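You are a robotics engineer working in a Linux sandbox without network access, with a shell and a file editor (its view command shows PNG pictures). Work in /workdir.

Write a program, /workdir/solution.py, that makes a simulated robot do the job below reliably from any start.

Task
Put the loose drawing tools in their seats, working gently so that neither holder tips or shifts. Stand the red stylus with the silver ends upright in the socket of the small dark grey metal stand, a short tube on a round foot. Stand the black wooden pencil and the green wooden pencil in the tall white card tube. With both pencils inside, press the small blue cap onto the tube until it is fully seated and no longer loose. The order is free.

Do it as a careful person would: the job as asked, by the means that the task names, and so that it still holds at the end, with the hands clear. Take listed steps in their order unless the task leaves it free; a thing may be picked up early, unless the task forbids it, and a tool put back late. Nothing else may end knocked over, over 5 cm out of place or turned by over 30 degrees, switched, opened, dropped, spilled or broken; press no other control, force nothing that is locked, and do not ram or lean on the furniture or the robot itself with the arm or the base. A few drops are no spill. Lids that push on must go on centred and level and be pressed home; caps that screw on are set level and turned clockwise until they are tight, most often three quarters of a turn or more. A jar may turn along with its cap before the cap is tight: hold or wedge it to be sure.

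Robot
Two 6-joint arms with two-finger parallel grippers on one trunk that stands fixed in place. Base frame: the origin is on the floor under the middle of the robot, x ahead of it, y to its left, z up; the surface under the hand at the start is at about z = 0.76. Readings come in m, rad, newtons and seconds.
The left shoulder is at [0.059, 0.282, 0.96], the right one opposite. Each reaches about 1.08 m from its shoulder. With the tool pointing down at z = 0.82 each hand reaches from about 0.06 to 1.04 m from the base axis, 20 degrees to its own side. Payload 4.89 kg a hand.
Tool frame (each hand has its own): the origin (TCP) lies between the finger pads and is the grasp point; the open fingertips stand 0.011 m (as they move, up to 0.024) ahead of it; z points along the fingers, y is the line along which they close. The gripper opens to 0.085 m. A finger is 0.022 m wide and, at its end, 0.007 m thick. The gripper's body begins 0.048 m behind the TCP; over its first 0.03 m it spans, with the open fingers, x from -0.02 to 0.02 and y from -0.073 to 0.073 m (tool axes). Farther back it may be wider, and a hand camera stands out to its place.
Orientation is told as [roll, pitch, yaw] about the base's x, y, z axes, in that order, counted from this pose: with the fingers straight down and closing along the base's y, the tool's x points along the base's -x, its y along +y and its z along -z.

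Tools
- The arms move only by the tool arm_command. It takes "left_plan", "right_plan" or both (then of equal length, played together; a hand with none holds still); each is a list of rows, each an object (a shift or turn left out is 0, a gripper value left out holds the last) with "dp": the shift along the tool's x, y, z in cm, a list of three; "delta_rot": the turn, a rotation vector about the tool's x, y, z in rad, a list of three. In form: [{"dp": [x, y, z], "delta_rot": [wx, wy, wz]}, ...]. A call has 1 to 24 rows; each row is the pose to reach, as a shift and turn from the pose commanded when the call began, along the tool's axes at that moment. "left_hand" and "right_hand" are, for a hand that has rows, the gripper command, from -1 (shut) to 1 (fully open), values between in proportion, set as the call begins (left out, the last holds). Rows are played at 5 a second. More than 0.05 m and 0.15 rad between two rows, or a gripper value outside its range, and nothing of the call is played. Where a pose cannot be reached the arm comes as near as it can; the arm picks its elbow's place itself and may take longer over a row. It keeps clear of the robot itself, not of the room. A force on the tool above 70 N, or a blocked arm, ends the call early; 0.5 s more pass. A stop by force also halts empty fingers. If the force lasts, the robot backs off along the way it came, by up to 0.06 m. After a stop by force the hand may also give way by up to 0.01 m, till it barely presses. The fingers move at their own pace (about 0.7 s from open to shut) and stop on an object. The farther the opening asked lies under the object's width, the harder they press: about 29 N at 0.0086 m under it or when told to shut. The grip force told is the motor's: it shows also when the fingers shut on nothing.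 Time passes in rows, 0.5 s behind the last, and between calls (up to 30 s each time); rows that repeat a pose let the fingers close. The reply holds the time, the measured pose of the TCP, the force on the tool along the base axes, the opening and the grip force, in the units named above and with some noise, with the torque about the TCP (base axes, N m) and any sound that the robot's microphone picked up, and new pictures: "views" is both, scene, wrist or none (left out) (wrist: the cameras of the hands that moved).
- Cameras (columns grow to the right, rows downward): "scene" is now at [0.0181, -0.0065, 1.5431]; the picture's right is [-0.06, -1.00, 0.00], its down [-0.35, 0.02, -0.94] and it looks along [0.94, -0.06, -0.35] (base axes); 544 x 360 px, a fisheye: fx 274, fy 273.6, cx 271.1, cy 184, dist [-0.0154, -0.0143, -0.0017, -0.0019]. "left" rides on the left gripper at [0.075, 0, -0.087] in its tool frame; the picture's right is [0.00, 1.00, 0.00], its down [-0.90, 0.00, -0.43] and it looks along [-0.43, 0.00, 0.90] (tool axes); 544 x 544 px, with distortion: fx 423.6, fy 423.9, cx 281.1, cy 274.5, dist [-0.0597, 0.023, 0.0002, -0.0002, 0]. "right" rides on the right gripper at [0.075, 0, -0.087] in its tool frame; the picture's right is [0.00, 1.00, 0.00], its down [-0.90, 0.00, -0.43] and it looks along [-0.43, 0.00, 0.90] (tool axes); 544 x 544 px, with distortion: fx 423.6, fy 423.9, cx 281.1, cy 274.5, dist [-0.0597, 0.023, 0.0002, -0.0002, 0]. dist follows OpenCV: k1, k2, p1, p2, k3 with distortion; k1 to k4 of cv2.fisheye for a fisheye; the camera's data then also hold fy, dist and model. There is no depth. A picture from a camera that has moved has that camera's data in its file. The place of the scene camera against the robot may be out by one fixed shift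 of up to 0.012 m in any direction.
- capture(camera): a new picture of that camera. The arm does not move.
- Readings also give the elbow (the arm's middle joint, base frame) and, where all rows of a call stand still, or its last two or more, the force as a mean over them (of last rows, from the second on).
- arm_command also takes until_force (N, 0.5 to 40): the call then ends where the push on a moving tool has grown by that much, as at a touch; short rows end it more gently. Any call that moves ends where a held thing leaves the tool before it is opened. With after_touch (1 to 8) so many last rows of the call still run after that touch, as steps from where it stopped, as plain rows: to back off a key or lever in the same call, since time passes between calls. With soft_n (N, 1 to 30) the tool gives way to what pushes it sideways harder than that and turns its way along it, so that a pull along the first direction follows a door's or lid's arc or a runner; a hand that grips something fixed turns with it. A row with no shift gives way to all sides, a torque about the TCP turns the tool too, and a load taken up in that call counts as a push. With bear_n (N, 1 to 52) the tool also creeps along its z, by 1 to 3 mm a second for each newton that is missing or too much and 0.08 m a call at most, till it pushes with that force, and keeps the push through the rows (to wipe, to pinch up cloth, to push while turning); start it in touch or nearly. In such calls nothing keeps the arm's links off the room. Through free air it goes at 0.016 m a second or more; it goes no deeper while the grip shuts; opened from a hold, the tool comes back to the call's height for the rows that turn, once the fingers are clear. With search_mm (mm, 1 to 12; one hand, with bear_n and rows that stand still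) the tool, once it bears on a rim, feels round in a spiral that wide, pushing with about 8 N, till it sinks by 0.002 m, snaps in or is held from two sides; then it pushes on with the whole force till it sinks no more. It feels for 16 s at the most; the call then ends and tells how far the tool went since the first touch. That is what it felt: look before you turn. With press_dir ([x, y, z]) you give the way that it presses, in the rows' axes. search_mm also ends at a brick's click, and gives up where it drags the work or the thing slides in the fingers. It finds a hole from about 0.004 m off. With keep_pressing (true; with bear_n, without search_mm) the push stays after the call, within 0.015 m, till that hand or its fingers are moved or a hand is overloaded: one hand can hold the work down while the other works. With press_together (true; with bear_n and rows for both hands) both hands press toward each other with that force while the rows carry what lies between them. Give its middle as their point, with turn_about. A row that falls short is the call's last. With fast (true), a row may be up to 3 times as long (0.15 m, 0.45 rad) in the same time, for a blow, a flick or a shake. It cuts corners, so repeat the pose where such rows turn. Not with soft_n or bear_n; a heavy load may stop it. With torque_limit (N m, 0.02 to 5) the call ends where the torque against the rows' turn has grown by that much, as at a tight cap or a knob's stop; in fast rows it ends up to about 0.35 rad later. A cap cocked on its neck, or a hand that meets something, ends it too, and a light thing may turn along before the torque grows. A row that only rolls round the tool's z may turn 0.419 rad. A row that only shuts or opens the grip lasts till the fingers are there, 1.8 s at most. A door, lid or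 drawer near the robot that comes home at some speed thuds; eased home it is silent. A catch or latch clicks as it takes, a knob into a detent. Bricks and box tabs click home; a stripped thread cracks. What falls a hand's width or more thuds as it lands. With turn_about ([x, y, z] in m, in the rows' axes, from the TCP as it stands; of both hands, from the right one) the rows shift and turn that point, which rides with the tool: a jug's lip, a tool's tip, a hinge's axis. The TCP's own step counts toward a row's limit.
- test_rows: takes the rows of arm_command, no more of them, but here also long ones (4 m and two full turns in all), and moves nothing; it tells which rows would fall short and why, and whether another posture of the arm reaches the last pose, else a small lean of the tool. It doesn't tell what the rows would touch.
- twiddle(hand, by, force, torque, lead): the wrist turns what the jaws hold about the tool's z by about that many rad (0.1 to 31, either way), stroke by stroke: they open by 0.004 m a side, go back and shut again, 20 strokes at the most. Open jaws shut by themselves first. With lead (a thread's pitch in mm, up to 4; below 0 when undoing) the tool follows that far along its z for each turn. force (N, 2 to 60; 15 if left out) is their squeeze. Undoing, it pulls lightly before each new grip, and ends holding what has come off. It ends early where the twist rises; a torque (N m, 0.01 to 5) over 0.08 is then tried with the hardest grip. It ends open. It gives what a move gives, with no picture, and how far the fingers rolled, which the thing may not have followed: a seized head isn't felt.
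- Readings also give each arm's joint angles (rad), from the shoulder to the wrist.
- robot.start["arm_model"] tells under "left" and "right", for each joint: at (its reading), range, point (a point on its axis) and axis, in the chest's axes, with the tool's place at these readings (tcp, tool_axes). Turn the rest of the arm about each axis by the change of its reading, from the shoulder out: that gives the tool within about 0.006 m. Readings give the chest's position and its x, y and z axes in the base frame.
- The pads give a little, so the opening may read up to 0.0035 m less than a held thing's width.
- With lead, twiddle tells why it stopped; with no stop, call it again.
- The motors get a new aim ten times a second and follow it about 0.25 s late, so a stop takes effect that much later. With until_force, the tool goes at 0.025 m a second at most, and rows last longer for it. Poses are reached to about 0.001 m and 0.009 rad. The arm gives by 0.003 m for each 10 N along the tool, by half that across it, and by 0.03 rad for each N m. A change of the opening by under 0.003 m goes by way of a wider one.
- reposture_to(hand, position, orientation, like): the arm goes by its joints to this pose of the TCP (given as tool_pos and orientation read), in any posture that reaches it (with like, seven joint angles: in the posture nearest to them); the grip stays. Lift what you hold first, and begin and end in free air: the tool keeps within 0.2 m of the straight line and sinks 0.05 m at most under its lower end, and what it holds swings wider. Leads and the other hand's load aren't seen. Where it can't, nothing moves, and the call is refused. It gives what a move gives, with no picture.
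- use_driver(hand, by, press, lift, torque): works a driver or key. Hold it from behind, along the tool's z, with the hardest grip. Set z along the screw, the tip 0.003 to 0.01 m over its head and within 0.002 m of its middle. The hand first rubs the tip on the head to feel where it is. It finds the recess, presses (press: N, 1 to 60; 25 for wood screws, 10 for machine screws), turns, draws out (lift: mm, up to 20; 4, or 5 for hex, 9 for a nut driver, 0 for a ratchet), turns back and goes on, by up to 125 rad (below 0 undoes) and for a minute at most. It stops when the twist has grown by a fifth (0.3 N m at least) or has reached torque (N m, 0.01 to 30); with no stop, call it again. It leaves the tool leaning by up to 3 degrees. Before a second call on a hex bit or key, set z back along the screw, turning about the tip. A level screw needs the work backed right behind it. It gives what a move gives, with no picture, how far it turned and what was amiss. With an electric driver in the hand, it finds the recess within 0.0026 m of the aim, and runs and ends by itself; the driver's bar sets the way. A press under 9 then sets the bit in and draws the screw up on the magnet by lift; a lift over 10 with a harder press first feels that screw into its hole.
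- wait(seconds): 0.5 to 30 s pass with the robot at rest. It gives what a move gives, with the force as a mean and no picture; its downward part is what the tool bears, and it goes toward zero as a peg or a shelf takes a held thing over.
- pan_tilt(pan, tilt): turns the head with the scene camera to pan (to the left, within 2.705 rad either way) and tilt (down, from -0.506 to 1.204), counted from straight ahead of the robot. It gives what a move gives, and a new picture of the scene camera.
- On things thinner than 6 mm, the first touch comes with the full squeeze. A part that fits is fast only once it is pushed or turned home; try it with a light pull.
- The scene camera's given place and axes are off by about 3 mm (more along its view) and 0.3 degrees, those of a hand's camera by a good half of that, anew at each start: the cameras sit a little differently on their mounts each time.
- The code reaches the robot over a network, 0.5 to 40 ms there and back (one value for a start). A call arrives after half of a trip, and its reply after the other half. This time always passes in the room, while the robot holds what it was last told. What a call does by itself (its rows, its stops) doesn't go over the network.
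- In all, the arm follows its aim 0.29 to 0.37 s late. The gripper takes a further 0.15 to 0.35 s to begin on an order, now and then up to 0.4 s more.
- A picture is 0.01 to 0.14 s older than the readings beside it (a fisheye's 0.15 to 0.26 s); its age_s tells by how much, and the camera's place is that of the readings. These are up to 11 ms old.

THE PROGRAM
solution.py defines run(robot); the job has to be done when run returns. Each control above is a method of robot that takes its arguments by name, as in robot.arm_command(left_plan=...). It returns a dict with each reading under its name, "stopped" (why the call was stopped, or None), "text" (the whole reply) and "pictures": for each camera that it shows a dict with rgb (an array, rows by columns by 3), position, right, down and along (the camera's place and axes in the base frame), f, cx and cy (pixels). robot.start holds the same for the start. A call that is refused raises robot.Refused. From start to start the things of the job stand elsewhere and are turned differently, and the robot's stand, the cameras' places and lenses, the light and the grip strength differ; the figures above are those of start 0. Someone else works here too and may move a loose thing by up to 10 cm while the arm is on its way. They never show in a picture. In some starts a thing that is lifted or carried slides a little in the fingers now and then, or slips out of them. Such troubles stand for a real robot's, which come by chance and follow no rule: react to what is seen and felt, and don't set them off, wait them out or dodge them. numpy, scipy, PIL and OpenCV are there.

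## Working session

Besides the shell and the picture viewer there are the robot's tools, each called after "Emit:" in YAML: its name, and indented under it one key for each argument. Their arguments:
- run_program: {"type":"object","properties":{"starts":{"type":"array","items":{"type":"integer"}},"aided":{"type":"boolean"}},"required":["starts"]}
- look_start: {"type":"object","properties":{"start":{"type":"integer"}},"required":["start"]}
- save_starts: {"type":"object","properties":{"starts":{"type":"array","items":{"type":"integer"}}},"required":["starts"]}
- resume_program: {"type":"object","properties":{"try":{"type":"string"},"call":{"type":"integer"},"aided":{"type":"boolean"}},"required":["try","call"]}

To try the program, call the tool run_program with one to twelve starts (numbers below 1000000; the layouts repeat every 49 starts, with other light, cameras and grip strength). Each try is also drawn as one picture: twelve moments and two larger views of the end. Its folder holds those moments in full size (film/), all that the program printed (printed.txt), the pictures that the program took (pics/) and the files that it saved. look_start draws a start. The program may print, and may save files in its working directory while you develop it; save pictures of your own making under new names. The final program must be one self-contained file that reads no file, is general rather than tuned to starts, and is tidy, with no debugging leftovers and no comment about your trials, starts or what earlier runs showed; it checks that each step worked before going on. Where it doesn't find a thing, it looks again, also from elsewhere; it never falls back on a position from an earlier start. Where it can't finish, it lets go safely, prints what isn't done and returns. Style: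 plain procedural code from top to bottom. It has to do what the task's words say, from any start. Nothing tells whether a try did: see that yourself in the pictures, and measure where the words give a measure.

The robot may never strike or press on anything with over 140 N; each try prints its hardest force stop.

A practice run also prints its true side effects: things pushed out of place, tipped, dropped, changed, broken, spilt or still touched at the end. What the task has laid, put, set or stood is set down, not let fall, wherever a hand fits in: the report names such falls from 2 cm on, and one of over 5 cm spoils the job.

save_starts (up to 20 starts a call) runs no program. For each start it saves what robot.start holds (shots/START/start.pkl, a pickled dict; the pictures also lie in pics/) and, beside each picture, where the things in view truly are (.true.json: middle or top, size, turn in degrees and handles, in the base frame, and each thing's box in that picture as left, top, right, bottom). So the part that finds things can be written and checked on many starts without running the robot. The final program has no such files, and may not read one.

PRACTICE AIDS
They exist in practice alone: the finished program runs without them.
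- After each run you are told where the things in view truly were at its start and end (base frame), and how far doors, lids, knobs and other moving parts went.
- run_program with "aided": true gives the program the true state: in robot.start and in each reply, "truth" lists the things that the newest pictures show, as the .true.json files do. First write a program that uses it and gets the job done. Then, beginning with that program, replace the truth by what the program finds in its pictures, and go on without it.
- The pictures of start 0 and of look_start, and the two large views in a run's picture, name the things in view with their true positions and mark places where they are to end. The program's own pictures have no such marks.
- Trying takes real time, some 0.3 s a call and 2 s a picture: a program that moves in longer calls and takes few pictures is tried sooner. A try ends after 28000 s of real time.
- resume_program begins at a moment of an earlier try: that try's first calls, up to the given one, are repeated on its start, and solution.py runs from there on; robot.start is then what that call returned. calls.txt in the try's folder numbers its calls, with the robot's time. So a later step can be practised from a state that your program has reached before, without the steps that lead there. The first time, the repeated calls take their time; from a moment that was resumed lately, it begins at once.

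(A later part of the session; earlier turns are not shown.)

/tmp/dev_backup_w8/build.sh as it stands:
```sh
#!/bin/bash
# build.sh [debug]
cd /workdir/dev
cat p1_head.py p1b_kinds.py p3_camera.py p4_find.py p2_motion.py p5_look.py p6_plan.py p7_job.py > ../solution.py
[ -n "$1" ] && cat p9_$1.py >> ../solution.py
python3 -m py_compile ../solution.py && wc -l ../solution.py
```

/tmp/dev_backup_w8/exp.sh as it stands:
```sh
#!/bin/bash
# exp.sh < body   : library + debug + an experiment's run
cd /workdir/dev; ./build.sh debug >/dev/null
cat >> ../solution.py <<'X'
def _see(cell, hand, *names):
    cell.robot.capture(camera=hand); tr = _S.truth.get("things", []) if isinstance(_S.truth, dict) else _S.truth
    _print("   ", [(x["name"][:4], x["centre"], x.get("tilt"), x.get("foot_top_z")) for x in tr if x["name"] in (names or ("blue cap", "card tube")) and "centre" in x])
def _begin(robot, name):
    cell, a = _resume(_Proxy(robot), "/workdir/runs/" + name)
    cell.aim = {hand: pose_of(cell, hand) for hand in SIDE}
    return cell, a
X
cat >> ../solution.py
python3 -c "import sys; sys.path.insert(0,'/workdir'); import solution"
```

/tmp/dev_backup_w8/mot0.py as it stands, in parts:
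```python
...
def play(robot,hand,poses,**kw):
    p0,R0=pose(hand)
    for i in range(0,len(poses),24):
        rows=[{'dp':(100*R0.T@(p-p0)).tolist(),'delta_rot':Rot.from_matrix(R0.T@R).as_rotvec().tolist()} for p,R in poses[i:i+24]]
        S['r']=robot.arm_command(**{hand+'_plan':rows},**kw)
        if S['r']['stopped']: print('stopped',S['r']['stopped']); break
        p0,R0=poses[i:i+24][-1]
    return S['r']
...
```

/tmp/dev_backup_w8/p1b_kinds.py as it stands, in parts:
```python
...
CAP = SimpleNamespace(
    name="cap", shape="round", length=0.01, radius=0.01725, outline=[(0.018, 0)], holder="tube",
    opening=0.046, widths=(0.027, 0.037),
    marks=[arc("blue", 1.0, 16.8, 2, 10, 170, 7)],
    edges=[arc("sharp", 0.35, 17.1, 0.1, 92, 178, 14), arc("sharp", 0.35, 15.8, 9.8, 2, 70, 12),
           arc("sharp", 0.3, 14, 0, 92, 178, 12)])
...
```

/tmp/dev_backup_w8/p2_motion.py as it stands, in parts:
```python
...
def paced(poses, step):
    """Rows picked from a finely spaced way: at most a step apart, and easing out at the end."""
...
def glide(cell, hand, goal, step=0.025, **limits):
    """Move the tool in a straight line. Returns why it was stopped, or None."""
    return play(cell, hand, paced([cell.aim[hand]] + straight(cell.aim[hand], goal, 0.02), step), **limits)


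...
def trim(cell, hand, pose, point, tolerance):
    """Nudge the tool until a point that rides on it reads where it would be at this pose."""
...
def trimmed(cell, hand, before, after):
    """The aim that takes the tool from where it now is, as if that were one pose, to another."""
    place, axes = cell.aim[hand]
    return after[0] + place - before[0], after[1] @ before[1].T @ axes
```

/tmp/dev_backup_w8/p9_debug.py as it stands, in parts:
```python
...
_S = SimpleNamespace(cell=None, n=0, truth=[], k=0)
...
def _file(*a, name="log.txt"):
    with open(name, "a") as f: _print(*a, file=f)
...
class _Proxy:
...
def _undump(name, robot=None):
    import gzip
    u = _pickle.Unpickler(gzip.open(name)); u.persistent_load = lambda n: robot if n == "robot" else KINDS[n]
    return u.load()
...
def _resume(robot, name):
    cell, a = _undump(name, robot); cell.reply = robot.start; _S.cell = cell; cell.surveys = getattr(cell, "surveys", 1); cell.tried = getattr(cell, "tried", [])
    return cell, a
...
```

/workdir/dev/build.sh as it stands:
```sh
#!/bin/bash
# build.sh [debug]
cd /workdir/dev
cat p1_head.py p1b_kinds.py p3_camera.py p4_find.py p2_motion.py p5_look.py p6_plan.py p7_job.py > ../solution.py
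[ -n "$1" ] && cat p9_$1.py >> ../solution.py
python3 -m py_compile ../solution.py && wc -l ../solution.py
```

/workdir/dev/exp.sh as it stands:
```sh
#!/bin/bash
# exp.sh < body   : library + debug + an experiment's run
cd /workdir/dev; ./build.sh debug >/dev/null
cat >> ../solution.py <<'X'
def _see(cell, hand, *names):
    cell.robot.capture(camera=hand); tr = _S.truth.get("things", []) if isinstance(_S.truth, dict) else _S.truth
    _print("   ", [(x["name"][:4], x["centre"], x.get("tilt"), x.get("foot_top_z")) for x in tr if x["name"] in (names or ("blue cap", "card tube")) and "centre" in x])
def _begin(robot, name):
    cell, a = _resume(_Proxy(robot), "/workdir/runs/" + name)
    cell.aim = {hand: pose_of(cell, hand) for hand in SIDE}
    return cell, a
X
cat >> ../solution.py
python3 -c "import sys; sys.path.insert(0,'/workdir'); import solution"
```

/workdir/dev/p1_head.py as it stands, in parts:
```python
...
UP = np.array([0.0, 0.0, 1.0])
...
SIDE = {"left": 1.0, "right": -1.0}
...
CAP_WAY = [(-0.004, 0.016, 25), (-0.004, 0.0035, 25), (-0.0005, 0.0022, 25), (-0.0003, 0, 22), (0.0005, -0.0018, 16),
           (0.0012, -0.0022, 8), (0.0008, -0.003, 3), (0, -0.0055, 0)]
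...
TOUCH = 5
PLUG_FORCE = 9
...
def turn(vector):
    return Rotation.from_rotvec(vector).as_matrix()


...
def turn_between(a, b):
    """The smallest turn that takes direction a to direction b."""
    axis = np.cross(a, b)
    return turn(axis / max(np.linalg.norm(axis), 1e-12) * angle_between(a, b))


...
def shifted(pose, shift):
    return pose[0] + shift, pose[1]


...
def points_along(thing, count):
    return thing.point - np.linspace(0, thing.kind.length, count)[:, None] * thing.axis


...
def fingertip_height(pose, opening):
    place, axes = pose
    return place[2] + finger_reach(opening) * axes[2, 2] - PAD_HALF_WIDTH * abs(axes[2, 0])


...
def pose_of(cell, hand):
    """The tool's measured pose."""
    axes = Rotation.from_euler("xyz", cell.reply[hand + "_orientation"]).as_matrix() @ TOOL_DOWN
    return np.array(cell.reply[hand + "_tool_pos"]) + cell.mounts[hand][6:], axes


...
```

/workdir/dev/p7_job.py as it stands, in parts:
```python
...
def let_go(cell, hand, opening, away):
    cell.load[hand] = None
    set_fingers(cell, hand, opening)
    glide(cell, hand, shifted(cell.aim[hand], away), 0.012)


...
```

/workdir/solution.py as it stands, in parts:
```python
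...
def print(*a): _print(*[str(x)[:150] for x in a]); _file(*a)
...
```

```bash
cd /workdir/dev && cat > e_one.sh <<'XX'
#!/bin/bash
# e_one.sh "ways" [offset spread in mm] : one real insertion with a way picked by chance; the state is told by the start's pose
./exp.sh <<X
$(cat ways.py)
import glob as _glob, os as _os
def cap_pose2(load, axes, rim, low, aside, height, tilt, floor):
    axes = turn(np.radians(tilt) * np.cross(UP, low)) @ turn_between(axes @ load.axis, UP) @ axes
    pose = rim + aside * low + height * UP - axes @ points_along(load, 2)[1], axes
    return shifted(pose, max(rim[2] + floor - fingertip_height(pose, 2 * CAP.radius), 0) * UP)
def truth(cell, hand):
    cell.robot.capture(camera=hand); tr = _S.truth.get("things", []) if isinstance(_S.truth, dict) else _S.truth
    return {x["name"]: (np.array(x.get("centre") or x.get("top")), x.get("tilt")) for x in tr if x.get("centre") or x.get("top")}
def run(robot):
    def gap(f):
        c, a = _undump(f); return sum(np.linalg.norm(np.subtract(c.reply[h + "_tool_pos"], robot.start[h + "_tool_pos"])) for h in SIDE)
    state = min(_glob.glob("/workdir/runs/05[47]_*/state_*_insert.gz"), key=gap)
    cell, (hand, rim, axes, low) = _resume(_Proxy(robot), state)
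    rng = np.random.default_rng(); ways = $1
    w = ways[len(_glob.glob("/workdir/runs/*/one.txt")) % len(ways)]
    off = ${2:-0} * rng.uniform(-1, 1, 3) * [1, 1, 0.5]
    load, r = cell.load[hand], rim + 0.001 * (off[0] * low + off[1] * np.cross(UP, low) + off[2] * UP)
    before = truth(cell, hand)["card tube"][0]
    high, dipped, *steps = (cap_pose2(load, axes, r, low, *step) for step in WAYS[w])
    glide(cell, hand, high, 0.008); trim(cell, hand, high, load.point, 0.0008)
    if glide(cell, hand, trimmed(cell, hand, high, dipped), 0.002, until_force=TOUCH):
        _file(state.split("/")[-2], w, "rim", name="one.txt"); return
    trim(cell, hand, dipped, load.point, 0.0008)
    s = play(cell, hand, paced([cell.aim[hand]] + [trimmed(cell, hand, dipped, step) for step in steps], 0.0014), until_force=PLUG_FORCE)
    f = cell.reply[hand + "_force"][2]; t = truth(cell, hand); z = 1000 * (t["blue cap"][0][2] - 0.96); lean = t["card tube"][1]
    let_go(cell, hand, CAP.opening, 0.03 * UP)
    t = truth(cell, hand); d = 1000 * (t["card tube"][0] - before); cap = t.get("blue cap", ([0, 0, 0], None))
    _file(state.split("/")[-2], w, "off", np.round(off, 1), "F %.1f%s held z%.0f lean %s | shift %.1f (%.0f %.0f) cap z %.3f tilt %s" % (f, "S" if s else "", z, lean, np.hypot(*d[:2]), d @ low, d @ np.cross(UP, low), cap[0][2], cap[1]), name="one.txt")
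X
XX
chmod +x e_one.sh; cat > ways.py <<'EOF'
def _floors(*f): return [(*s, x / 1000) for s, x in zip(CAP_WAY, (-0.7,) * (8 - len(f)) + f)]
WAYS = {"o": _floors(), "M": _floors(0.2, -0.2, -0.7, -1.2)}
EOF
./e_one.sh "'oM'" 0.6
```

```text
(no output)
```

Emit:
resume_program:
  try: "057_start311102"
  call: 118
  aided: true

```text
start 311102: the program ran to its end; ended at 312 s after 11 calls; force stops 0; side effects: none; picture: runs/062_start311102/film.png
truly, at the start (base frame, m): stylus middle [0.733, -0.081, 0.765], turned -105.0 degrees; stylus stand top [0.965, 0.13, 0.768], turned 4.0 degrees; drawing pencil middle [0.875, 0.205, 0.764], turned -64.0 degrees; pencil tube top [0.544, -0.41, 0.764], turned -89.0 degrees; drawing pencil middle [0.643, 0.226, 0.764], turned 79.0 degrees; card tube middle [0.544, -0.41, 0.86], turned -89.0 degrees; blue cap middle [0.62, -0.25, 0.765], turned -90.0 degrees
truly, at the end (base frame, m): stylus middle [0.733, -0.081, 0.765], turned -105.0 degrees; stylus stand top [0.965, 0.13, 0.768], turned 4.0 degrees; pencil tube top [0.544, -0.41, 0.764], turned -90.0 degrees; card tube middle [0.544, -0.41, 0.86], turned -90.0 degrees; blue cap middle [0.544, -0.41, 0.958], turned 2.0 degrees; computer mouse middle [0.875, -0.41, 0.779], turned 6.0 degrees
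```

Emit:
resume_program:
  try: "057_start311102"
  call: 118
  aided: true

```text
start 311102: the program ran to its end; ended at 311 s after 10 calls; force stops 0; side effects: none; picture: runs/063_start311102/film.png
truly, at the start (base frame, m): stylus middle [0.733, -0.081, 0.765], turned -105.0 degrees; stylus stand top [0.965, 0.13, 0.768], turned 4.0 degrees; drawing pencil middle [0.875, 0.205, 0.764], turned -64.0 degrees; pencil tube top [0.544, -0.41, 0.764], turned -89.0 degrees; drawing pencil middle [0.643, 0.226, 0.764], turned 79.0 degrees; card tube middle [0.544, -0.41, 0.86], turned -89.0 degrees; blue cap middle [0.62, -0.25, 0.765], turned -90.0 degrees
truly, at the end (base frame, m): stylus middle [0.733, -0.081, 0.765], turned -105.0 degrees; stylus stand top [0.965, 0.13, 0.768], turned 4.0 degrees; pencil tube top [0.544, -0.41, 0.764], turned -91.0 degrees; card tube middle [0.544, -0.41, 0.86], turned -91.0 degrees; blue cap middle [0.544, -0.41, 0.958], turned -1.0 degrees; computer mouse middle [0.875, -0.41, 0.779], turned 6.0 degrees
```

Emit:
resume_program:
  try: "057_start311102"
  call: 118
  aided: true

```text
start 311102: the program ran to its end; ended at 311 s after 10 calls; force stops 0; side effects: none; picture: runs/064_start311102/film.png
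truly, at the start (base frame, m): stylus middle [0.733, -0.081, 0.765], turned -105.0 degrees; stylus stand top [0.965, 0.13, 0.768], turned 4.0 degrees; drawing pencil middle [0.875, 0.205, 0.764], turned -64.0 degrees; pencil tube top [0.544, -0.41, 0.764], turned -89.0 degrees; drawing pencil middle [0.643, 0.226, 0.764], turned 79.0 degrees; card tube middle [0.544, -0.41, 0.86], turned -89.0 degrees; blue cap middle [0.62, -0.25, 0.765], turned -90.0 degrees
truly, at the end (base frame, m): stylus middle [0.733, -0.081, 0.765], turned -105.0 degrees; stylus stand top [0.965, 0.13, 0.768], turned 4.0 degrees; pencil tube top [0.544, -0.41, 0.764], turned -89.0 degrees; card tube middle [0.544, -0.41, 0.86], turned -89.0 degrees; blue cap middle [0.544, -0.41, 0.958], turned 1.0 degrees; computer mouse middle [0.875, -0.41, 0.779], turned 6.0 degrees
```

Emit:
resume_program:
  try: "057_start311102"
  call: 118
  aided: true

```text
start 311102: the program ran to its end; ended at 312 s after 11 calls; force stops 0; side effects: none; picture: runs/065_start311102/film.png
truly, at the start (base frame, m): stylus middle [0.733, -0.081, 0.765], turned -105.0 degrees; stylus stand top [0.965, 0.13, 0.768], turned 4.0 degrees; drawing pencil middle [0.875, 0.205, 0.764], turned -64.0 degrees; pencil tube top [0.544, -0.41, 0.764], turned -89.0 degrees; drawing pencil middle [0.643, 0.226, 0.764], turned 79.0 degrees; card tube middle [0.544, -0.41, 0.86], turned -89.0 degrees; blue cap middle [0.62, -0.25, 0.765], turned -90.0 degrees
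truly, at the end (base frame, m): stylus middle [0.733, -0.081, 0.765], turned -105.0 degrees; stylus stand top [0.965, 0.13, 0.768], turned 4.0 degrees; pencil tube top [0.544, -0.41, 0.764], turned -90.0 degrees; card tube middle [0.544, -0.41, 0.86], turned -90.0 degrees; blue cap middle [0.544, -0.41, 0.958], turned 1.0 degrees; computer mouse middle [0.875, -0.41, 0.779], turned 6.0 degrees
```

Emit:
resume_program:
  try: "057_start311102"
  call: 118
  aided: true

```text
start 311102: the program ran to its end; ended at 311 s after 10 calls; force stops 0; side effects: none; picture: runs/066_start311102/film.png
truly, at the start (base frame, m): stylus middle [0.733, -0.081, 0.765], turned -105.0 degrees; stylus stand top [0.965, 0.13, 0.768], turned 4.0 degrees; drawing pencil middle [0.875, 0.205, 0.764], turned -64.0 degrees; pencil tube top [0.544, -0.41, 0.764], turned -89.0 degrees; drawing pencil middle [0.643, 0.226, 0.764], turned 79.0 degrees; card tube middle [0.544, -0.41, 0.86], turned -89.0 degrees; blue cap middle [0.62, -0.25, 0.765], turned -90.0 degrees
truly, at the end (base frame, m): stylus middle [0.733, -0.081, 0.765], turned -105.0 degrees; stylus stand top [0.965, 0.13, 0.768], turned 4.0 degrees; pencil tube top [0.544, -0.41, 0.764], turned -89.0 degrees; card tube middle [0.544, -0.41, 0.86], turned -89.0 degrees; blue cap middle [0.544, -0.41, 0.958], turned 1.0 degrees; computer mouse middle [0.875, -0.41, 0.779], turned 6.0 degrees
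```

Emit:
resume_program:
  try: "057_start311102"
  call: 118
  aided: true

```text
start 311102: the program ran to its end; ended at 312 s after 11 calls; force stops 0; side effects: none; picture: runs/067_start311102/film.png
truly, at the start (base frame, m): stylus middle [0.733, -0.081, 0.765], turned -105.0 degrees; stylus stand top [0.965, 0.13, 0.768], turned 4.0 degrees; drawing pencil middle [0.875, 0.205, 0.764], turned -64.0 degrees; pencil tube top [0.544, -0.41, 0.764], turned -89.0 degrees; drawing pencil middle [0.643, 0.226, 0.764], turned 79.0 degrees; card tube middle [0.544, -0.41, 0.86], turned -89.0 degrees; blue cap middle [0.62, -0.25, 0.765], turned -90.0 degrees
truly, at the end (base frame, m): stylus middle [0.733, -0.081, 0.765], turned -105.0 degrees; stylus stand top [0.965, 0.13, 0.768], turned 4.0 degrees; pencil tube top [0.541, -0.408, 0.764], turned -89.0 degrees; card tube middle [0.541, -0.408, 0.86], turned -89.0 degrees; blue cap middle [0.541, -0.408, 0.958], turned 1.0 degrees; computer mouse middle [0.875, -0.41, 0.779], turned 6.0 degrees
```

Emit:
resume_program:
  try: "057_start311102"
  call: 118
  aided: true

```text
start 311102: the program ran to its end; ended at 311 s after 10 calls; force stops 0; side effects: none; picture: runs/068_start311102/film.png
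truly, at the start (base frame, m): stylus middle [0.733, -0.081, 0.765], turned -105.0 degrees; stylus stand top [0.965, 0.13, 0.768], turned 4.0 degrees; drawing pencil middle [0.875, 0.205, 0.764], turned -64.0 degrees; pencil tube top [0.544, -0.41, 0.764], turned -89.0 degrees; drawing pencil middle [0.643, 0.226, 0.764], turned 79.0 degrees; card tube middle [0.544, -0.41, 0.86], turned -89.0 degrees; blue cap middle [0.62, -0.25, 0.765], turned -90.0 degrees
truly, at the end (base frame, m): stylus middle [0.733, -0.081, 0.765], turned -105.0 degrees; stylus stand top [0.965, 0.13, 0.768], turned 4.0 degrees; pencil tube top [0.544, -0.41, 0.764], turned -89.0 degrees; card tube middle [0.544, -0.41, 0.86], turned -89.0 degrees; blue cap middle [0.544, -0.41, 0.958], turned 1.0 degrees; computer mouse middle [0.875, -0.41, 0.779], turned 6.0 degrees
```

Emit:
resume_program:
  try: "057_start311102"
  call: 118
  aided: true

```text
start 311102: the program ran to its end; ended at 312 s after 10 calls; force stops 0; side effects: none; picture: runs/069_start311102/film.png
truly, at the start (base frame, m): stylus middle [0.733, -0.081, 0.765], turned -105.0 degrees; stylus stand top [0.965, 0.13, 0.768], turned 4.0 degrees; drawing pencil middle [0.875, 0.205, 0.764], turned -64.0 degrees; pencil tube top [0.544, -0.41, 0.764], turned -89.0 degrees; drawing pencil middle [0.643, 0.226, 0.764], turned 79.0 degrees; card tube middle [0.544, -0.41, 0.86], turned -89.0 degrees; blue cap middle [0.62, -0.25, 0.765], turned -90.0 degrees
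truly, at the end (base frame, m): stylus middle [0.733, -0.081, 0.765], turned -105.0 degrees; stylus stand top [0.965, 0.13, 0.768], turned 4.0 degrees; pencil tube top [0.544, -0.41, 0.764], turned -89.0 degrees; card tube middle [0.544, -0.41, 0.86], turned -89.0 degrees; blue cap middle [0.544, -0.41, 0.962], turned 3.0 degrees; computer mouse middle [0.875, -0.41, 0.779], turned 6.0 degrees
```

```bash
cat /workdir/runs/*/one.txt | sort -k2,2 -s
```

```text
057_start311102 M off [ 0.5 -0.4 -0.2] F 3.6 held z2 lean 1 | shift 0.0 (0 0) cap z 0.958 tilt 0
057_start311102 M off [ 0.  -0.4 -0.2] F 4.7 held z2 lean 1 | shift 0.0 (0 0) cap z 0.958 tilt 0
057_start311102 M off [0.5 0.2 0.2] F 2.8 held z4 lean 1 | shift 3.6 (4 1) cap z 0.958 tilt 0
057_start311102 M off [-0.5 -0.2  0.3] F 6.8 held z4 lean 1 | shift 0.0 (0 0) cap z 0.962 tilt 19
057_start311102 o off [-0.4 -0.5 -0.2] F 3.8 held z2 lean 1 | shift 0.0 (0 0) cap z 0.958 tilt 0
057_start311102 o off [-0.   0.5  0.1] F 3.2 held z2 lean 1 | shift 0.0 (0 0) cap z 0.958 tilt 0
057_start311102 o off [0.6 0.4 0. ] F 1.2 held z2 lean 1 | shift 0.0 (0 0) cap z 0.958 tilt 0
057_start311102 o off [0.2 0.4 0.3] F 1.1 held z2 lean 1 | shift 0.0 (0 0) cap z 0.958 tilt 0
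```

```bash
cd /workdir/dev && ./build.sh && cmp ../solution.py final_candidate_2.py && echo same
```

```text
1545 ../solution.py
same
```

Emit:
run_program:
  starts: [201243,887471,796466,543180,896409,364833,70839,817413,87328,342449,449890,668315]

```text
start 201243: the program ran to its end; ended at 371 s after 150 calls; force stops 0; side effects: none; picture: runs/070_start201243/film.png
truly, at the start (base frame, m): stylus middle [0.779, 0.188, 0.765], turned 109.0 degrees; stylus stand top [1.018, 0.007, 0.768], turned 140.0 degrees; drawing pencil middle [0.72, 0.373, 0.764], turned 60.0 degrees; pencil tube top [0.716, -0.046, 0.764], turned -65.0 degrees; drawing pencil middle [0.93, 0.269, 0.764], turned 24.0 degrees; card tube middle [0.716, -0.046, 0.86], turned -65.0 degrees; blue cap middle [0.67, -0.2, 0.765], turned -90.0 degrees
truly, at the end (base frame, m): stylus middle [1.02, 0.011, 0.829], turned 51.0 degrees; stylus stand top [1.018, 0.007, 0.768], turned 140.0 degrees; pencil tube top [0.714, -0.047, 0.764], turned -66.0 degrees; card tube middle [0.714, -0.047, 0.86], turned -66.0 degrees
truly, parts that move: trackpad slides from 0 (shut) to 1 (open) mm: -0 at the start, -0 to -0 on the way, -0 at the end; space bar slides from 0 (shut) to 1 (open) mm: -0 at the start, -0 to -0 on the way, -0 at the end; left ctrl key slides from 0 (shut) to 1 (open) mm: -0 at the start, -0 to -0 on the way, -0 at the end; fn key slides from 0 (shut) to 1 (open) mm: -0 at the start, -0 to -0 on the way, -0 at the end; left shift key slides from 0 (shut) to 1 (open) mm: -0 at the start, -0 to -0 on the way, -0 at the end; caps lock key slides from 0 (shut) to 1 (open) mm: -0 at the start, -0 to -0 on the way, -0 at the end; tab key slides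 from 0 (shut) to 1 (open) mm: -0 at the start, -0 to -0 on the way, -0 at the end; laptop lid turns from 0 (shut) to 105 (open) degrees: 95.7 at the start, 95.7 to 95.7 on the way, 95.7 at the end
Trouble: the fingers stand 0.0 mm apart: they don't hold the green pencil.
All four things are seated.

start 887471: the program ran to its end; ended at 404 s after 168 calls; force stops 0; side effects: none; picture: runs/070_start887471/film.png
truly, at the start (base frame, m): stylus middle [0.901, 0.009, 0.765], turned -56.0 degrees; stylus stand top [0.754, 0.292, 0.768], turned 173.0 degrees; drawing pencil middle [0.616, 0.47, 0.764], turned -143.0 degrees; pencil tube top [0.59, 0.007, 0.764], turned 137.0 degrees; drawing pencil middle [0.955, 0.256, 0.764], turned -83.0 degrees; card tube middle [0.59, 0.007, 0.86], turned 137.0 degrees; blue cap middle [0.62, -0.2, 0.765], turned -90.0 degrees
truly, at the end (base frame, m): stylus middle [0.753, 0.289, 0.829], turned -67.0 degrees; stylus stand top [0.754, 0.292, 0.768], turned 173.0 degrees; pencil tube top [0.59, 0.007, 0.764], turned 139.0 degrees; card tube middle [0.59, 0.007, 0.86], turned 139.0 degrees
truly, parts that move: trackpad slides from 0 (shut) to 1 (open) mm: -0 at the start, -0 to -0 on the way, -0 at the end; space bar slides from 0 (shut) to 1 (open) mm: -0 at the start, -0 to -0 on the way, -0 at the end; laptop lid turns from 0 (shut) to 105 (open) degrees: 95.7 at the start, 95.7 to 95.7 on the way, 95.7 at the end
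All four things are seated.

start 796466: the program ran to its end; ended at 379 s after 150 calls; force stops 0; side effects: none; picture: runs/070_start796466/film.png
truly, at the start (base frame, m): stylus middle [0.812, 0.208, 0.765], turned -4.0 degrees; stylus stand top [1.021, 0.251, 0.768], turned 79.0 degrees; drawing pencil middle [0.684, 0.42, 0.764], turned -53.0 degrees; pencil tube top [0.745, -0.402, 0.764], turned 10.0 degrees; drawing pencil middle [0.63, 0.215, 0.764], turned -111.0 degrees; card tube middle [0.745, -0.402, 0.86], turned 10.0 degrees; blue cap middle [0.62, -0.2, 0.765], turned -90.0 degrees
truly, at the end (base frame, m): stylus middle [1.024, 0.25, 0.829], turned -64.0 degrees; stylus stand top [1.021, 0.251, 0.768], turned 79.0 degrees; pencil tube top [0.745, -0.402, 0.764], turned 12.0 degrees; card tube middle [0.745, -0.402, 0.86], turned 12.0 degrees
truly, parts that move: trackpad slides from 0 (shut) to 1 (open) mm: -0 at the start, -0 to -0 on the way, -0 at the end; laptop lid turns from 0 (shut) to 105 (open) degrees: 95.7 at the start, 95.7 to 95.7 on the way, 95.7 at the end; left ctrl key slides from 0 (shut) to 1 (open) mm: -0 at the start, -0 to -0 on the way, -0 at the end; left shift key slides from 0 (shut) to 1 (open) mm: -0 at the start, -0 to -0 on the way, -0 at the end; fn key slides from 0 (shut) to 1 (open) mm: -0 at the start, -0 to -0 on the way, -0 at the end; caps lock key slides from 0 (shut) to 1 (open) mm: -0 at the start, -0 to -0 on the way, -0 at the end; left alt key slides from 0 (shut) to 1 (open) mm: -0 at the start, -0 to -0 on the way, -0 at the end; tab key slides from 0 (shut) to 1 (open) mm: -0 at the start, -0 to -0 on the way, -0 at the end
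All four things are seated.

start 543180: the program ran to its end; ended at 362 s after 148 calls; force stops 0; side effects: none; picture: runs/070_start543180/film.png
truly, at the start (base frame, m): stylus middle [0.633, -0.051, 0.765], turned -145.0 degrees; stylus stand top [0.839, -0.031, 0.768], turned 38.0 degrees; drawing pencil middle [0.634, 0.507, 0.764], turned -162.0 degrees; pencil tube top [0.915, -0.133, 0.764], turned 109.0 degrees; drawing pencil middle [0.885, 0.231, 0.764], turned 118.0 degrees; card tube middle [0.915, -0.133, 0.86], turned 109.0 degrees; blue cap middle [0.62, -0.25, 0.765], turned -90.0 degrees; computer mouse middle [0.875, -0.41, 0.779], turned 6.0 degrees
truly, at the end (base frame, m): stylus middle [0.842, -0.033, 0.829], turned -68.0 degrees; stylus stand top [0.839, -0.031, 0.768], turned 38.0 degrees; pencil tube top [0.915, -0.133, 0.764], turned 108.0 degrees; card tube middle [0.915, -0.133, 0.86], turned 108.0 degrees
truly, parts that move: trackpad slides from 0 (shut) to 1 (open) mm: -0 at the start, -0 to -0 on the way, -0 at the end; left arrow key slides from 0 (shut) to 1 (open) mm: -0 at the start, -0 to -0 on the way, -0 at the end; menu key slides from 0 (shut) to 1 (open) mm: -0 at the start, -0 to -0 on the way, -0 at the end; right alt key slides from 0 (shut) to 1 (open) mm: -0 at the start, -0 to -0 on the way, -0 at the end; right ctrl key slides from 0 (shut) to 1 (open) mm: -0 at the start, -0 to -0 on the way, -0 at the end; down arrow key slides from 0 (shut) to 1 (open) mm: -0 at the start, -0 to -0 on the way, -0 at the end; right arrow key slides from 0 (shut) to 1 (open) mm: -0 at the start, -0 to -0 on the way, -0 at the end; space bar slides from 0 (shut) to 1 (open) mm: -0 at the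 start, -0 to -0 on the way, -0 at the end
All four things are seated.

start 896409: the program ran to its end; ended at 408 s after 167 calls; force stops 0; side effects: none; picture: runs/070_start896409/film.png
truly, at the start (base frame, m): stylus middle [0.556, -0.035, 0.765], turned 129.0 degrees; stylus stand top [0.786, 0.003, 0.768], turned 47.0 degrees; drawing pencil middle [0.614, 0.266, 0.764], turned -137.0 degrees; pencil tube top [0.605, -0.298, 0.764], turned 16.0 degrees; drawing pencil middle [0.774, 0.341, 0.764], turned -116.0 degrees; card tube middle [0.605, -0.298, 0.86], turned 16.0 degrees; blue cap middle [0.57, -0.2, 0.765], turned -90.0 degrees; stylus stand middle [0.786, 0.003, 0.785], turned 47.0 degrees
truly, at the end (base frame, m): stylus middle [0.781, 0.003, 0.829], turned 174.0 degrees; stylus stand top [0.786, 0.003, 0.768], turned 47.0 degrees; pencil tube top [0.604, -0.298, 0.764], turned 16.0 degrees; card tube middle [0.604, -0.298, 0.86], turned 16.0 degrees
truly, parts that move: trackpad slides from 0 (shut) to 1 (open) mm: -0 at the start, -0 to -0 on the way, -0 at the end; space bar slides from 0 (shut) to 1 (open) mm: -0 at the start, -0 to -0 on the way, -0 at the end; letter v key slides from 0 (shut) to 1 (open) mm: -0 at the start, -0 to -0 on the way, -0 at the end; letter c key slides from 0 (shut) to 1 (open) mm: -0 at the start, -0 to -0 on the way, -0 at the end; letter x key slides from 0 (shut) to 1 (open) mm: -0 at the start, -0 to -0 on the way, -0 at the end; laptop lid turns from 0 (shut) to 105 (open) degrees: 95.7 at the start, 95.7 to 95.7 on the way, 95.7 at the end; left alt key slides from 0 (shut) to 1 (open) mm: -0 at the start, -0 to -0 on the way, -0 at the end; fn key slides from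 0 (shut) to 1 (open) mm: -0 at the start, -0 to -0 on the way, -0 at the end
Trouble: the fingertips came to rest 9 mm over the table.
All four things are seated.

start 364833: the program ran to its end; ended at 447 s after 180 calls; force stops 0; side effects: none; picture: runs/070_start364833/film.png
truly, at the start (base frame, m): stylus middle [0.559, 0.063, 0.765], turned 108.0 degrees; stylus stand top [0.855, 0.178, 0.768], turned -49.0 degrees; drawing pencil middle [0.543, 0.31, 0.764], turned -75.0 degrees; pencil tube top [0.848, -0.294, 0.764], turned -102.0 degrees; drawing pencil middle [0.731, 0.08, 0.764], turned -90.0 degrees; card tube middle [0.848, -0.294, 0.86], turned -102.0 degrees; blue cap middle [0.62, -0.25, 0.765], turned -90.0 degrees; stylus stand middle [0.855, 0.178, 0.785], turned -49.0 degrees
truly, at the end (base frame, m): stylus middle [0.854, 0.176, 0.829], turned -55.0 degrees; stylus stand top [0.855, 0.178, 0.768], turned -49.0 degrees; pencil tube top [0.848, -0.294, 0.764], turned -100.0 degrees; card tube middle [0.848, -0.294, 0.86], turned -100.0 degrees
truly, parts that move: right arrow key slides from 0 (shut) to 1 (open) mm: -0 at the start, -0 to -0 on the way, -0 at the end; trackpad slides from 0 (shut) to 1 (open) mm: -0 at the start, -0 to -0 on the way, -0 at the end; down arrow key slides from 0 (shut) to 1 (open) mm: -0 at the start, -0 to -0 on the way, -0 at the end; left arrow key slides from 0 (shut) to 1 (open) mm: -0 at the start, -0 to -0 on the way, -0 at the end; up arrow key slides from 0 (shut) to 1 (open) mm: -0 at the start, -0 to -0 on the way, -0 at the end; right ctrl key slides from 0 (shut) to 1 (open) mm: -0 at the start, -0 to -0 on the way, -0 at the end; right shift key slides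 from 0 (shut) to 1 (open) mm: -0 at the start, -0 to -0 on the way, -0 at the end; menu key slides from 0 (shut) to 1 (open) mm: -0 at the start, -0 to -0 on the way, -0 at the end
Trouble: the fingers stand 0.2 mm apart: they don't hold the black pencil.
All four things are seated.

start 70839: the program ran to its end; ended at 419 s after 171 calls; force stops 0; side effects: none; picture: runs/070_start70839/film.png
truly, at the start (base frame, m): stylus middle [0.652, -0.104, 0.765], turned 83.0 degrees; stylus stand top [0.918, 0.065, 0.768], turned -19.0 degrees; drawing pencil middle [0.678, 0.066, 0.764], turned 100.0 degrees; pencil tube top [0.867, -0.339, 0.764], turned 56.0 degrees; drawing pencil middle [0.888, 0.337, 0.764], turned -86.0 degrees; card tube middle [0.867, -0.339, 0.86], turned 56.0 degrees; blue cap middle [0.67, -0.3, 0.765], turned -90.0 degrees
truly, at the end (base frame, m): stylus middle [0.914, 0.063, 0.829], turned -131.0 degrees; stylus stand top [0.918, 0.065, 0.768], turned -19.0 degrees; pencil tube top [0.867, -0.339, 0.764], turned 57.0 degrees; card tube middle [0.867, -0.339, 0.86], turned 57.0 degrees
truly, parts that move: trackpad slides from 0 (shut) to 1 (open) mm: -0 at the start, -0 to -0 on the way, -0 at the end; laptop lid turns from 0 (shut) to 105 (open) degrees: 95.7 at the start, 95.7 to 95.7 on the way, 95.7 at the end; left ctrl key slides from 0 (shut) to 1 (open) mm: -0 at the start, -0 to -0 on the way, -0 at the end; fn key slides from 0 (shut) to 1 (open) mm: -0 at the start, -0 to -0 on the way, -0 at the end; left alt key slides from 0 (shut) to 1 (open) mm: -0 at the start, -0 to -0 on the way, -0 at the end; left shift key slides from 0 (shut) to 1 (open) mm: -0 at the start, -0 to -0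 on the way, -0 at the end; letter z key slides from 0 (shut) to 1 (open) mm: -0 at the start, -0 to -0 on the way, -0 at the end; letter x key slides from 0 (shut) to 1 (open) mm: -0 at the start, -0 to -0 on the way, -0 at the end
Trouble: the fingers stand 0.0 mm apart: they don't hold the black pencil.
All four things are seated.

start 817413: the program ran to its end; ended at 353 s after 148 calls; force stops 0; side effects: none; picture: runs/070_start817413/film.png
truly, at the start (base frame, m): stylus middle [0.873, 0.212, 0.765], turned 84.0 degrees; stylus stand top [0.744, 0.014, 0.768], turned -113.0 degrees; drawing pencil middle [0.634, 0.152, 0.764], turned 56.0 degrees; pencil tube top [0.849, -0.081, 0.764], turned 83.0 degrees; drawing pencil middle [0.582, 0.317, 0.764], turned -137.0 degrees; card tube middle [0.849, -0.081, 0.86], turned 83.0 degrees; blue cap middle [0.62, -0.25, 0.765], turned -90.0 degrees
truly, at the end (base frame, m): stylus middle [0.749, 0.015, 0.829], turned -9.0 degrees; stylus stand top [0.744, 0.014, 0.768], turned -113.0 degrees; pencil tube top [0.849, -0.081, 0.764], turned 82.0 degrees; card tube middle [0.849, -0.081, 0.86], turned 82.0 degrees
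truly, parts that move: trackpad slides from 0 (shut) to 1 (open) mm: -0 at the start, -0 to -0 on the way, -0 at the end; space bar slides from 0 (shut) to 1 (open) mm: -0 at the start, -0 to -0 on the way, -0 at the end; right alt key slides from 0 (shut) to 1 (open) mm: -0 at the start, -0 to -0 on the way, -0 at the end; menu key slides from 0 (shut) to 1 (open) mm: -0 at the start, -0 to -0 on the way, -0 at the end; left alt key slides from 0 (shut) to 1 (open) mm: -0 at the start, -0 to -0 on the way, -0 at the end; right ctrl key slides from 0 (shut) to 1 (open) mm: -0 at the start, -0 to -0 on the way, -0 at the end; fn key slides from 0 (shut) to 1 (open) mm: -0 at the start, -0 to -0 on the way, -0 at the end; left arrow key slides from 0 (shut) to 1 (open) mm: -0 at the start, -0 to -0 on the way, -0 at the end
All four things are seated.

start 87328: the program ran to its end; ended at 350 s after 140 calls; force stops 0; side effects: none; picture: runs/070_start87328/film.png
truly, at the start (base frame, m): stylus middle [0.859, -0.097, 0.765], turned -137.0 degrees; stylus stand top [0.966, 0.248, 0.768], turned 41.0 degrees; drawing pencil middle [0.782, 0.261, 0.764], turned 133.0 degrees; pencil tube top [0.679, -0.435, 0.764], turned 118.0 degrees; drawing pencil middle [0.763, 0.456, 0.764], turned -99.0 degrees; card tube middle [0.679, -0.435, 0.86], turned 118.0 degrees; blue cap middle [0.62, -0.25, 0.765], turned -90.0 degrees
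truly, at the end (base frame, m): stylus middle [0.971, 0.25, 0.829], turned 7.0 degrees; stylus stand top [0.966, 0.248, 0.768], turned 41.0 degrees; pencil tube top [0.679, -0.435, 0.764], turned 116.0 degrees; card tube middle [0.679, -0.435, 0.86], turned 116.0 degrees; blue cap middle [0.679, -0.435, 0.957], turned -104.0 degrees
truly, parts that move: trackpad slides from 0 (shut) to 1 (open) mm: -0 at the start, -0 to -0 on the way, -0 at the end; laptop lid turns from 0 (shut) to 105 (open) degrees: 95.7 at the start, 95.7 to 95.7 on the way, 95.7 at the end; right alt key slides from 0 (shut) to 1 (open) mm: -0 at the start, -0 to -0 on the way, -0 at the end; menu key slides from 0 (shut) to 1 (open) mm: -0 at the start, -0 to -0 on the way, -0 at the end; right ctrl key slides from 0 (shut) to 1 (open) mm: -0 at the start, -0 to -0 on the way, -0 at the end; space bar slides from 0 (shut) to 1 (open) mm: -0 at the start, -0 to -0 on the way, -0 at the end; letter m key slides from 0 (shut) to 1 (open) mm: -0 at the start, -0 to -0 on the way, -0 at the end; comma key slides from 0 (shut) to 1 (open) mm: -0 at the start, -0 to -0 on the way, -0 at the end
All four things are seated.

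start 342449: the program ran to its end; ended at 474 s after 190 calls; force stops 0; side effects: none; picture: runs/070_start342449/film.png
truly, at the start (base frame, m): stylus middle [0.715, 0.027, 0.765], turned 109.0 degrees; stylus stand top [0.919, -0.168, 0.768], turned 27.0 degrees; drawing pencil middle [0.712, 0.314, 0.764], turned 159.0 degrees; pencil tube top [0.7, -0.446, 0.764], turned -143.0 degrees; drawing pencil middle [0.911, 0.085, 0.764], turned 153.0 degrees; card tube middle [0.7, -0.446, 0.86], turned -143.0 degrees; blue cap middle [0.62, -0.25, 0.765], turned -90.0 degrees
truly, at the end (base frame, m): stylus middle [0.922, -0.169, 0.829], turned -49.0 degrees; stylus stand top [0.919, -0.168, 0.768], turned 27.0 degrees; pencil tube top [0.7, -0.446, 0.764], turned -143.0 degrees; card tube middle [0.7, -0.446, 0.86], turned -143.0 degrees
truly, parts that move: left ctrl key slides from 0 (shut) to 1 (open) mm: -0 at the start, -0 to -0 on the way, -0 at the end; trackpad slides from 0 (shut) to 1 (open) mm: -0 at the start, -0 to -0 on the way, -0 at the end; laptop lid turns from 0 (shut) to 105 (open) degrees: 95.7 at the start, 95.7 to 95.7 on the way, 95.7 at the end; left shift key slides from 0 (shut) to 1 (open) mm: -0 at the start, -0 to -0 on the way, -0 at the end; space bar slides from 0 (shut) to 1 (open) mm: -0 at the start, -0 to -0 on the way, -0 at the end; letter c key slides from 0 (shut) to 1 (open) mm: -0 at the start, -0 to -0 on the way, -0 at the end; letter v key slides from 0 (shut) to 1 (open) mm: -0 at the start, -0 to -0 on the way, -0 at the end; letter b key slides from 0 (shut) to 1 (open) mm: -0 at the start, -0 to -0 on the way, -0 at the end
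Trouble: the fingers stand 0.0 mm apart: they don't hold the black pencil.
Trouble: the fingers stand 0.0 mm apart: they don't hold the green pencil.
All four things are seated.

start 449890: the program ran to its end; ended at 486 s after 198 calls; force stops 0; side effects: none; picture: runs/070_start449890/film.png
truly, at the start (base frame, m): stylus middle [0.641, 0.076, 0.765], turned 27.0 degrees; stylus stand top [0.875, -0.113, 0.768], turned 30.0 degrees; drawing pencil middle [0.639, 0.396, 0.764], turned -12.0 degrees; pencil tube top [0.797, -0.42, 0.764], turned -34.0 degrees; drawing pencil middle [0.975, 0.228, 0.764], turned 164.0 degrees; card tube middle [0.797, -0.42, 0.86], turned -34.0 degrees; blue cap middle [0.62, -0.3, 0.765], turned -90.0 degrees
truly, at the end (base frame, m): stylus middle [0.878, -0.115, 0.829], turned -83.0 degrees; stylus stand top [0.875, -0.113, 0.768], turned 30.0 degrees; pencil tube top [0.797, -0.42, 0.764], turned -36.0 degrees; card tube middle [0.797, -0.42, 0.86], turned -36.0 degrees
truly, parts that move: trackpad slides from 0 (shut) to 1 (open) mm: -0 at the start, -0 to -0 on the way, -0 at the end; space bar slides from 0 (shut) to 1 (open) mm: -0 at the start, -0 to -0 on the way, -0 at the end; left ctrl key slides from 0 (shut) to 1 (open) mm: -0 at the start, -0 to -0 on the way, -0 at the end; left shift key slides from 0 (shut) to 1 (open) mm: -0 at the start, -0 to -0 on the way, -0 at the end; fn key slides from 0 (shut) to 1 (open) mm: -0 at the start, -0 to -0 on the way, -0 at the end; left alt key slides from 0 (shut) to 1 (open) mm: -0 at the start, -0 to -0 on the way, -0 at the end; letter z key slides from 0 (shut) to 1 (open) mm: -0 at the start, -0 to -0 on the way, -0 at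 the end; letter x key slides from 0 (shut) to 1 (open) mm: -0 at the start, -0 to -0 on the way, -0 at the end
Trouble: the fingers stand 0.0 mm apart: they don't hold the green pencil.
All four things are seated.

start 668315: the program ran to its end; ended at 383 s after 160 calls; force stops 0; side effects: none; picture: runs/070_start668315/film.png
truly, at the start (base frame, m): stylus middle [0.938, -0.016, 0.765], turned 39.0 degrees; stylus stand top [0.863, 0.227, 0.768], turned -37.0 degrees; drawing pencil middle [0.645, 0.397, 0.764], turned -92.0 degrees; pencil tube top [0.651, -0.416, 0.764], turned -175.0 degrees; drawing pencil middle [0.761, 0.447, 0.764], turned -39.0 degrees; card tube middle [0.651, -0.416, 0.86], turned -175.0 degrees; blue cap middle [0.62, -0.25, 0.765], turned -90.0 degrees; computer mouse middle [0.875, -0.41, 0.779], turned 6.0 degrees
truly, at the end (base frame, m): stylus middle [0.864, 0.229, 0.829], turned 31.0 degrees; stylus stand top [0.863, 0.227, 0.768], turned -37.0 degrees; pencil tube top [0.65, -0.416, 0.764], turned -173.0 degrees; card tube middle [0.65, -0.416, 0.86], turned -173.0 degrees; blue cap middle [0.65, -0.416, 0.957], turned -106.0 degrees
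truly, parts that move: trackpad slides from 0 (shut) to 1 (open) mm: -0 at the start, -0 to -0 on the way, -0 at the end; laptop lid turns from 0 (shut) to 105 (open) degrees: 95.7 at the start, 95.7 to 95.7 on the way, 95.7 at the end; left alt key slides from 0 (shut) to 1 (open) mm: -0 at the start, -0 to -0 on the way, -0 at the end; space bar slides from 0 (shut) to 1 (open) mm: -0 at the start, -0 to -0 on the way, -0 at the end; letter x key slides from 0 (shut) to 1 (open) mm: -0 at the start, -0 to -0 on the way, -0 at the end; letter c key slides from 0 (shut) to 1 (open) mm: -0 at the start, -0 to -0 on the way, -0 at the end; letter v key slides from 0 (shut) to 1 (open) mm: -0 at the start, -0 to -0 on the way, -0 at the end; letter b key slides from 0 (shut) to 1 (open) mm: -0 at the start, -0 to -0 on the way, -0 at the end
All four things are seated.
```

```bash
cd /workdir/dev && python3 verify.py 070 201243:0.714,-0.047,1.018,0.007 887471:0.59,0.007,0.754,0.292 796466:0.745,-0.402,1.021,0.251 543180:0.915,-0.133,0.839,-0.031 896409:0.604,-0.298,0.786,0.003 364833:0.848,-0.294,0.855,0.178 70839:0.867,-0.339,0.918,0.065 817413:0.849,-0.081,0.744,0.014 87328:0.679,-0.435,0.966,0.248 342449:0.7,-0.446,0.919,-0.168 449890:0.797,-0.42,0.875,-0.113 668315:0.65,-0.416,0.863,0.227
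```

```text
(no output)
```

View /tmp/v/sheet.png

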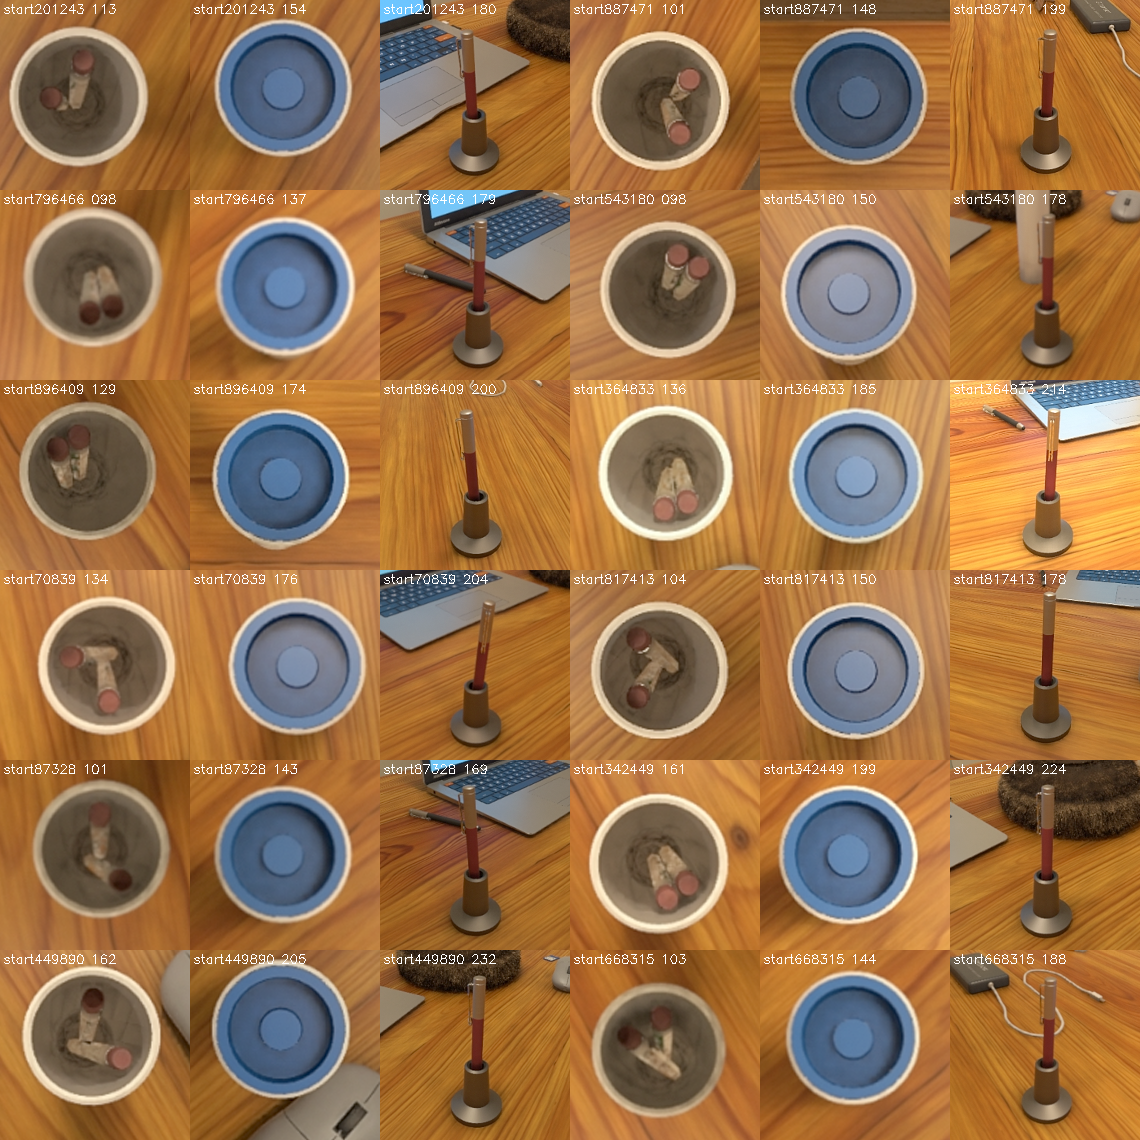

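```bash
cd /workdir/runs && for d in 055_* 056_* 070_*; do cmp -s $d/solution.py ../solution.py || echo "differs $d"; done
echo "tries: $(ls -d 055_* 056_* 070_* | wc -l), seated: $(grep -l 'All four things are seated' 0{55,56,70}_*/printed.txt | wc -l)"
echo "lost grips: $(cat 0{55,56,70}_*/printed.txt | grep -c "don't hold\|left the tool") in $(grep -l "don't hold\|left the tool" 0{55,56,70}_*/printed.txt | wc -l) tries"
cat 0{55,56,70}_*/printed.txt | sed 's/[0-9.]\+/N/g; s/black \|green //' | sort | uniq -c | sort -rn
python3 - <<'EOF'
import json, glob
for p in sorted(glob.glob('/workdir/runs/056_start880377/pics/*.json')):
    n = int(p.split('/')[-1][:3])
    if 70 < n < 150: print(p.split('/')[-1][:-5], [round(x, 2) for x in json.load(open(p))['position']], end=' | ')
EOF
echo; grep -nE "open\(|pickle|truth|import os|imwrite|start [0-9]" ../solution.py; python3 -m py_compile ../solution.py && echo compiles
```

```text
tries: 36, seated: 36
lost grips: 27 in 14 tries
     36 All four things are seatedN
     19 Trouble: the fingers stand N mm apart: they don't hold the pencilN
      4 Trouble: the left arm was stopped on its way (stopped in row N (left hand): the held thing left the tool)N
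      3 Trouble: the right arm was stopped on its way (stopped in row N (right hand): the held thing left the tool)N
      3 Trouble: the fingertips came to rest N mm over the tableN
      2 The stylus met something on its way inN
      1 Trouble: the right arm was stopped on its way (stopped in row N (left hand): the held thing left the tool)N
      1 Trouble: the left hand can't bring the pencil to its holder as it holds itN
073_right [0.93, -0.25, 1.13] | 078_left [1.03, 0.18, 0.97] | 088_left [0.89, 0.13, 1.15] | 092_left [0.93, 0.13, 0.87] | 105_right [0.81, -0.14, 1.15] | 110_right [0.79, -0.01, 0.94] | 122_left [0.81, -0.04, 1.21] | 123_right [0.84, -0.3, 1.08] | 133_right [0.93, -0.25, 1.13] | 140_right [0.57, -0.2, 0.91] | 149_right [0.85, -0.25, 1.09] | 
compiles
```

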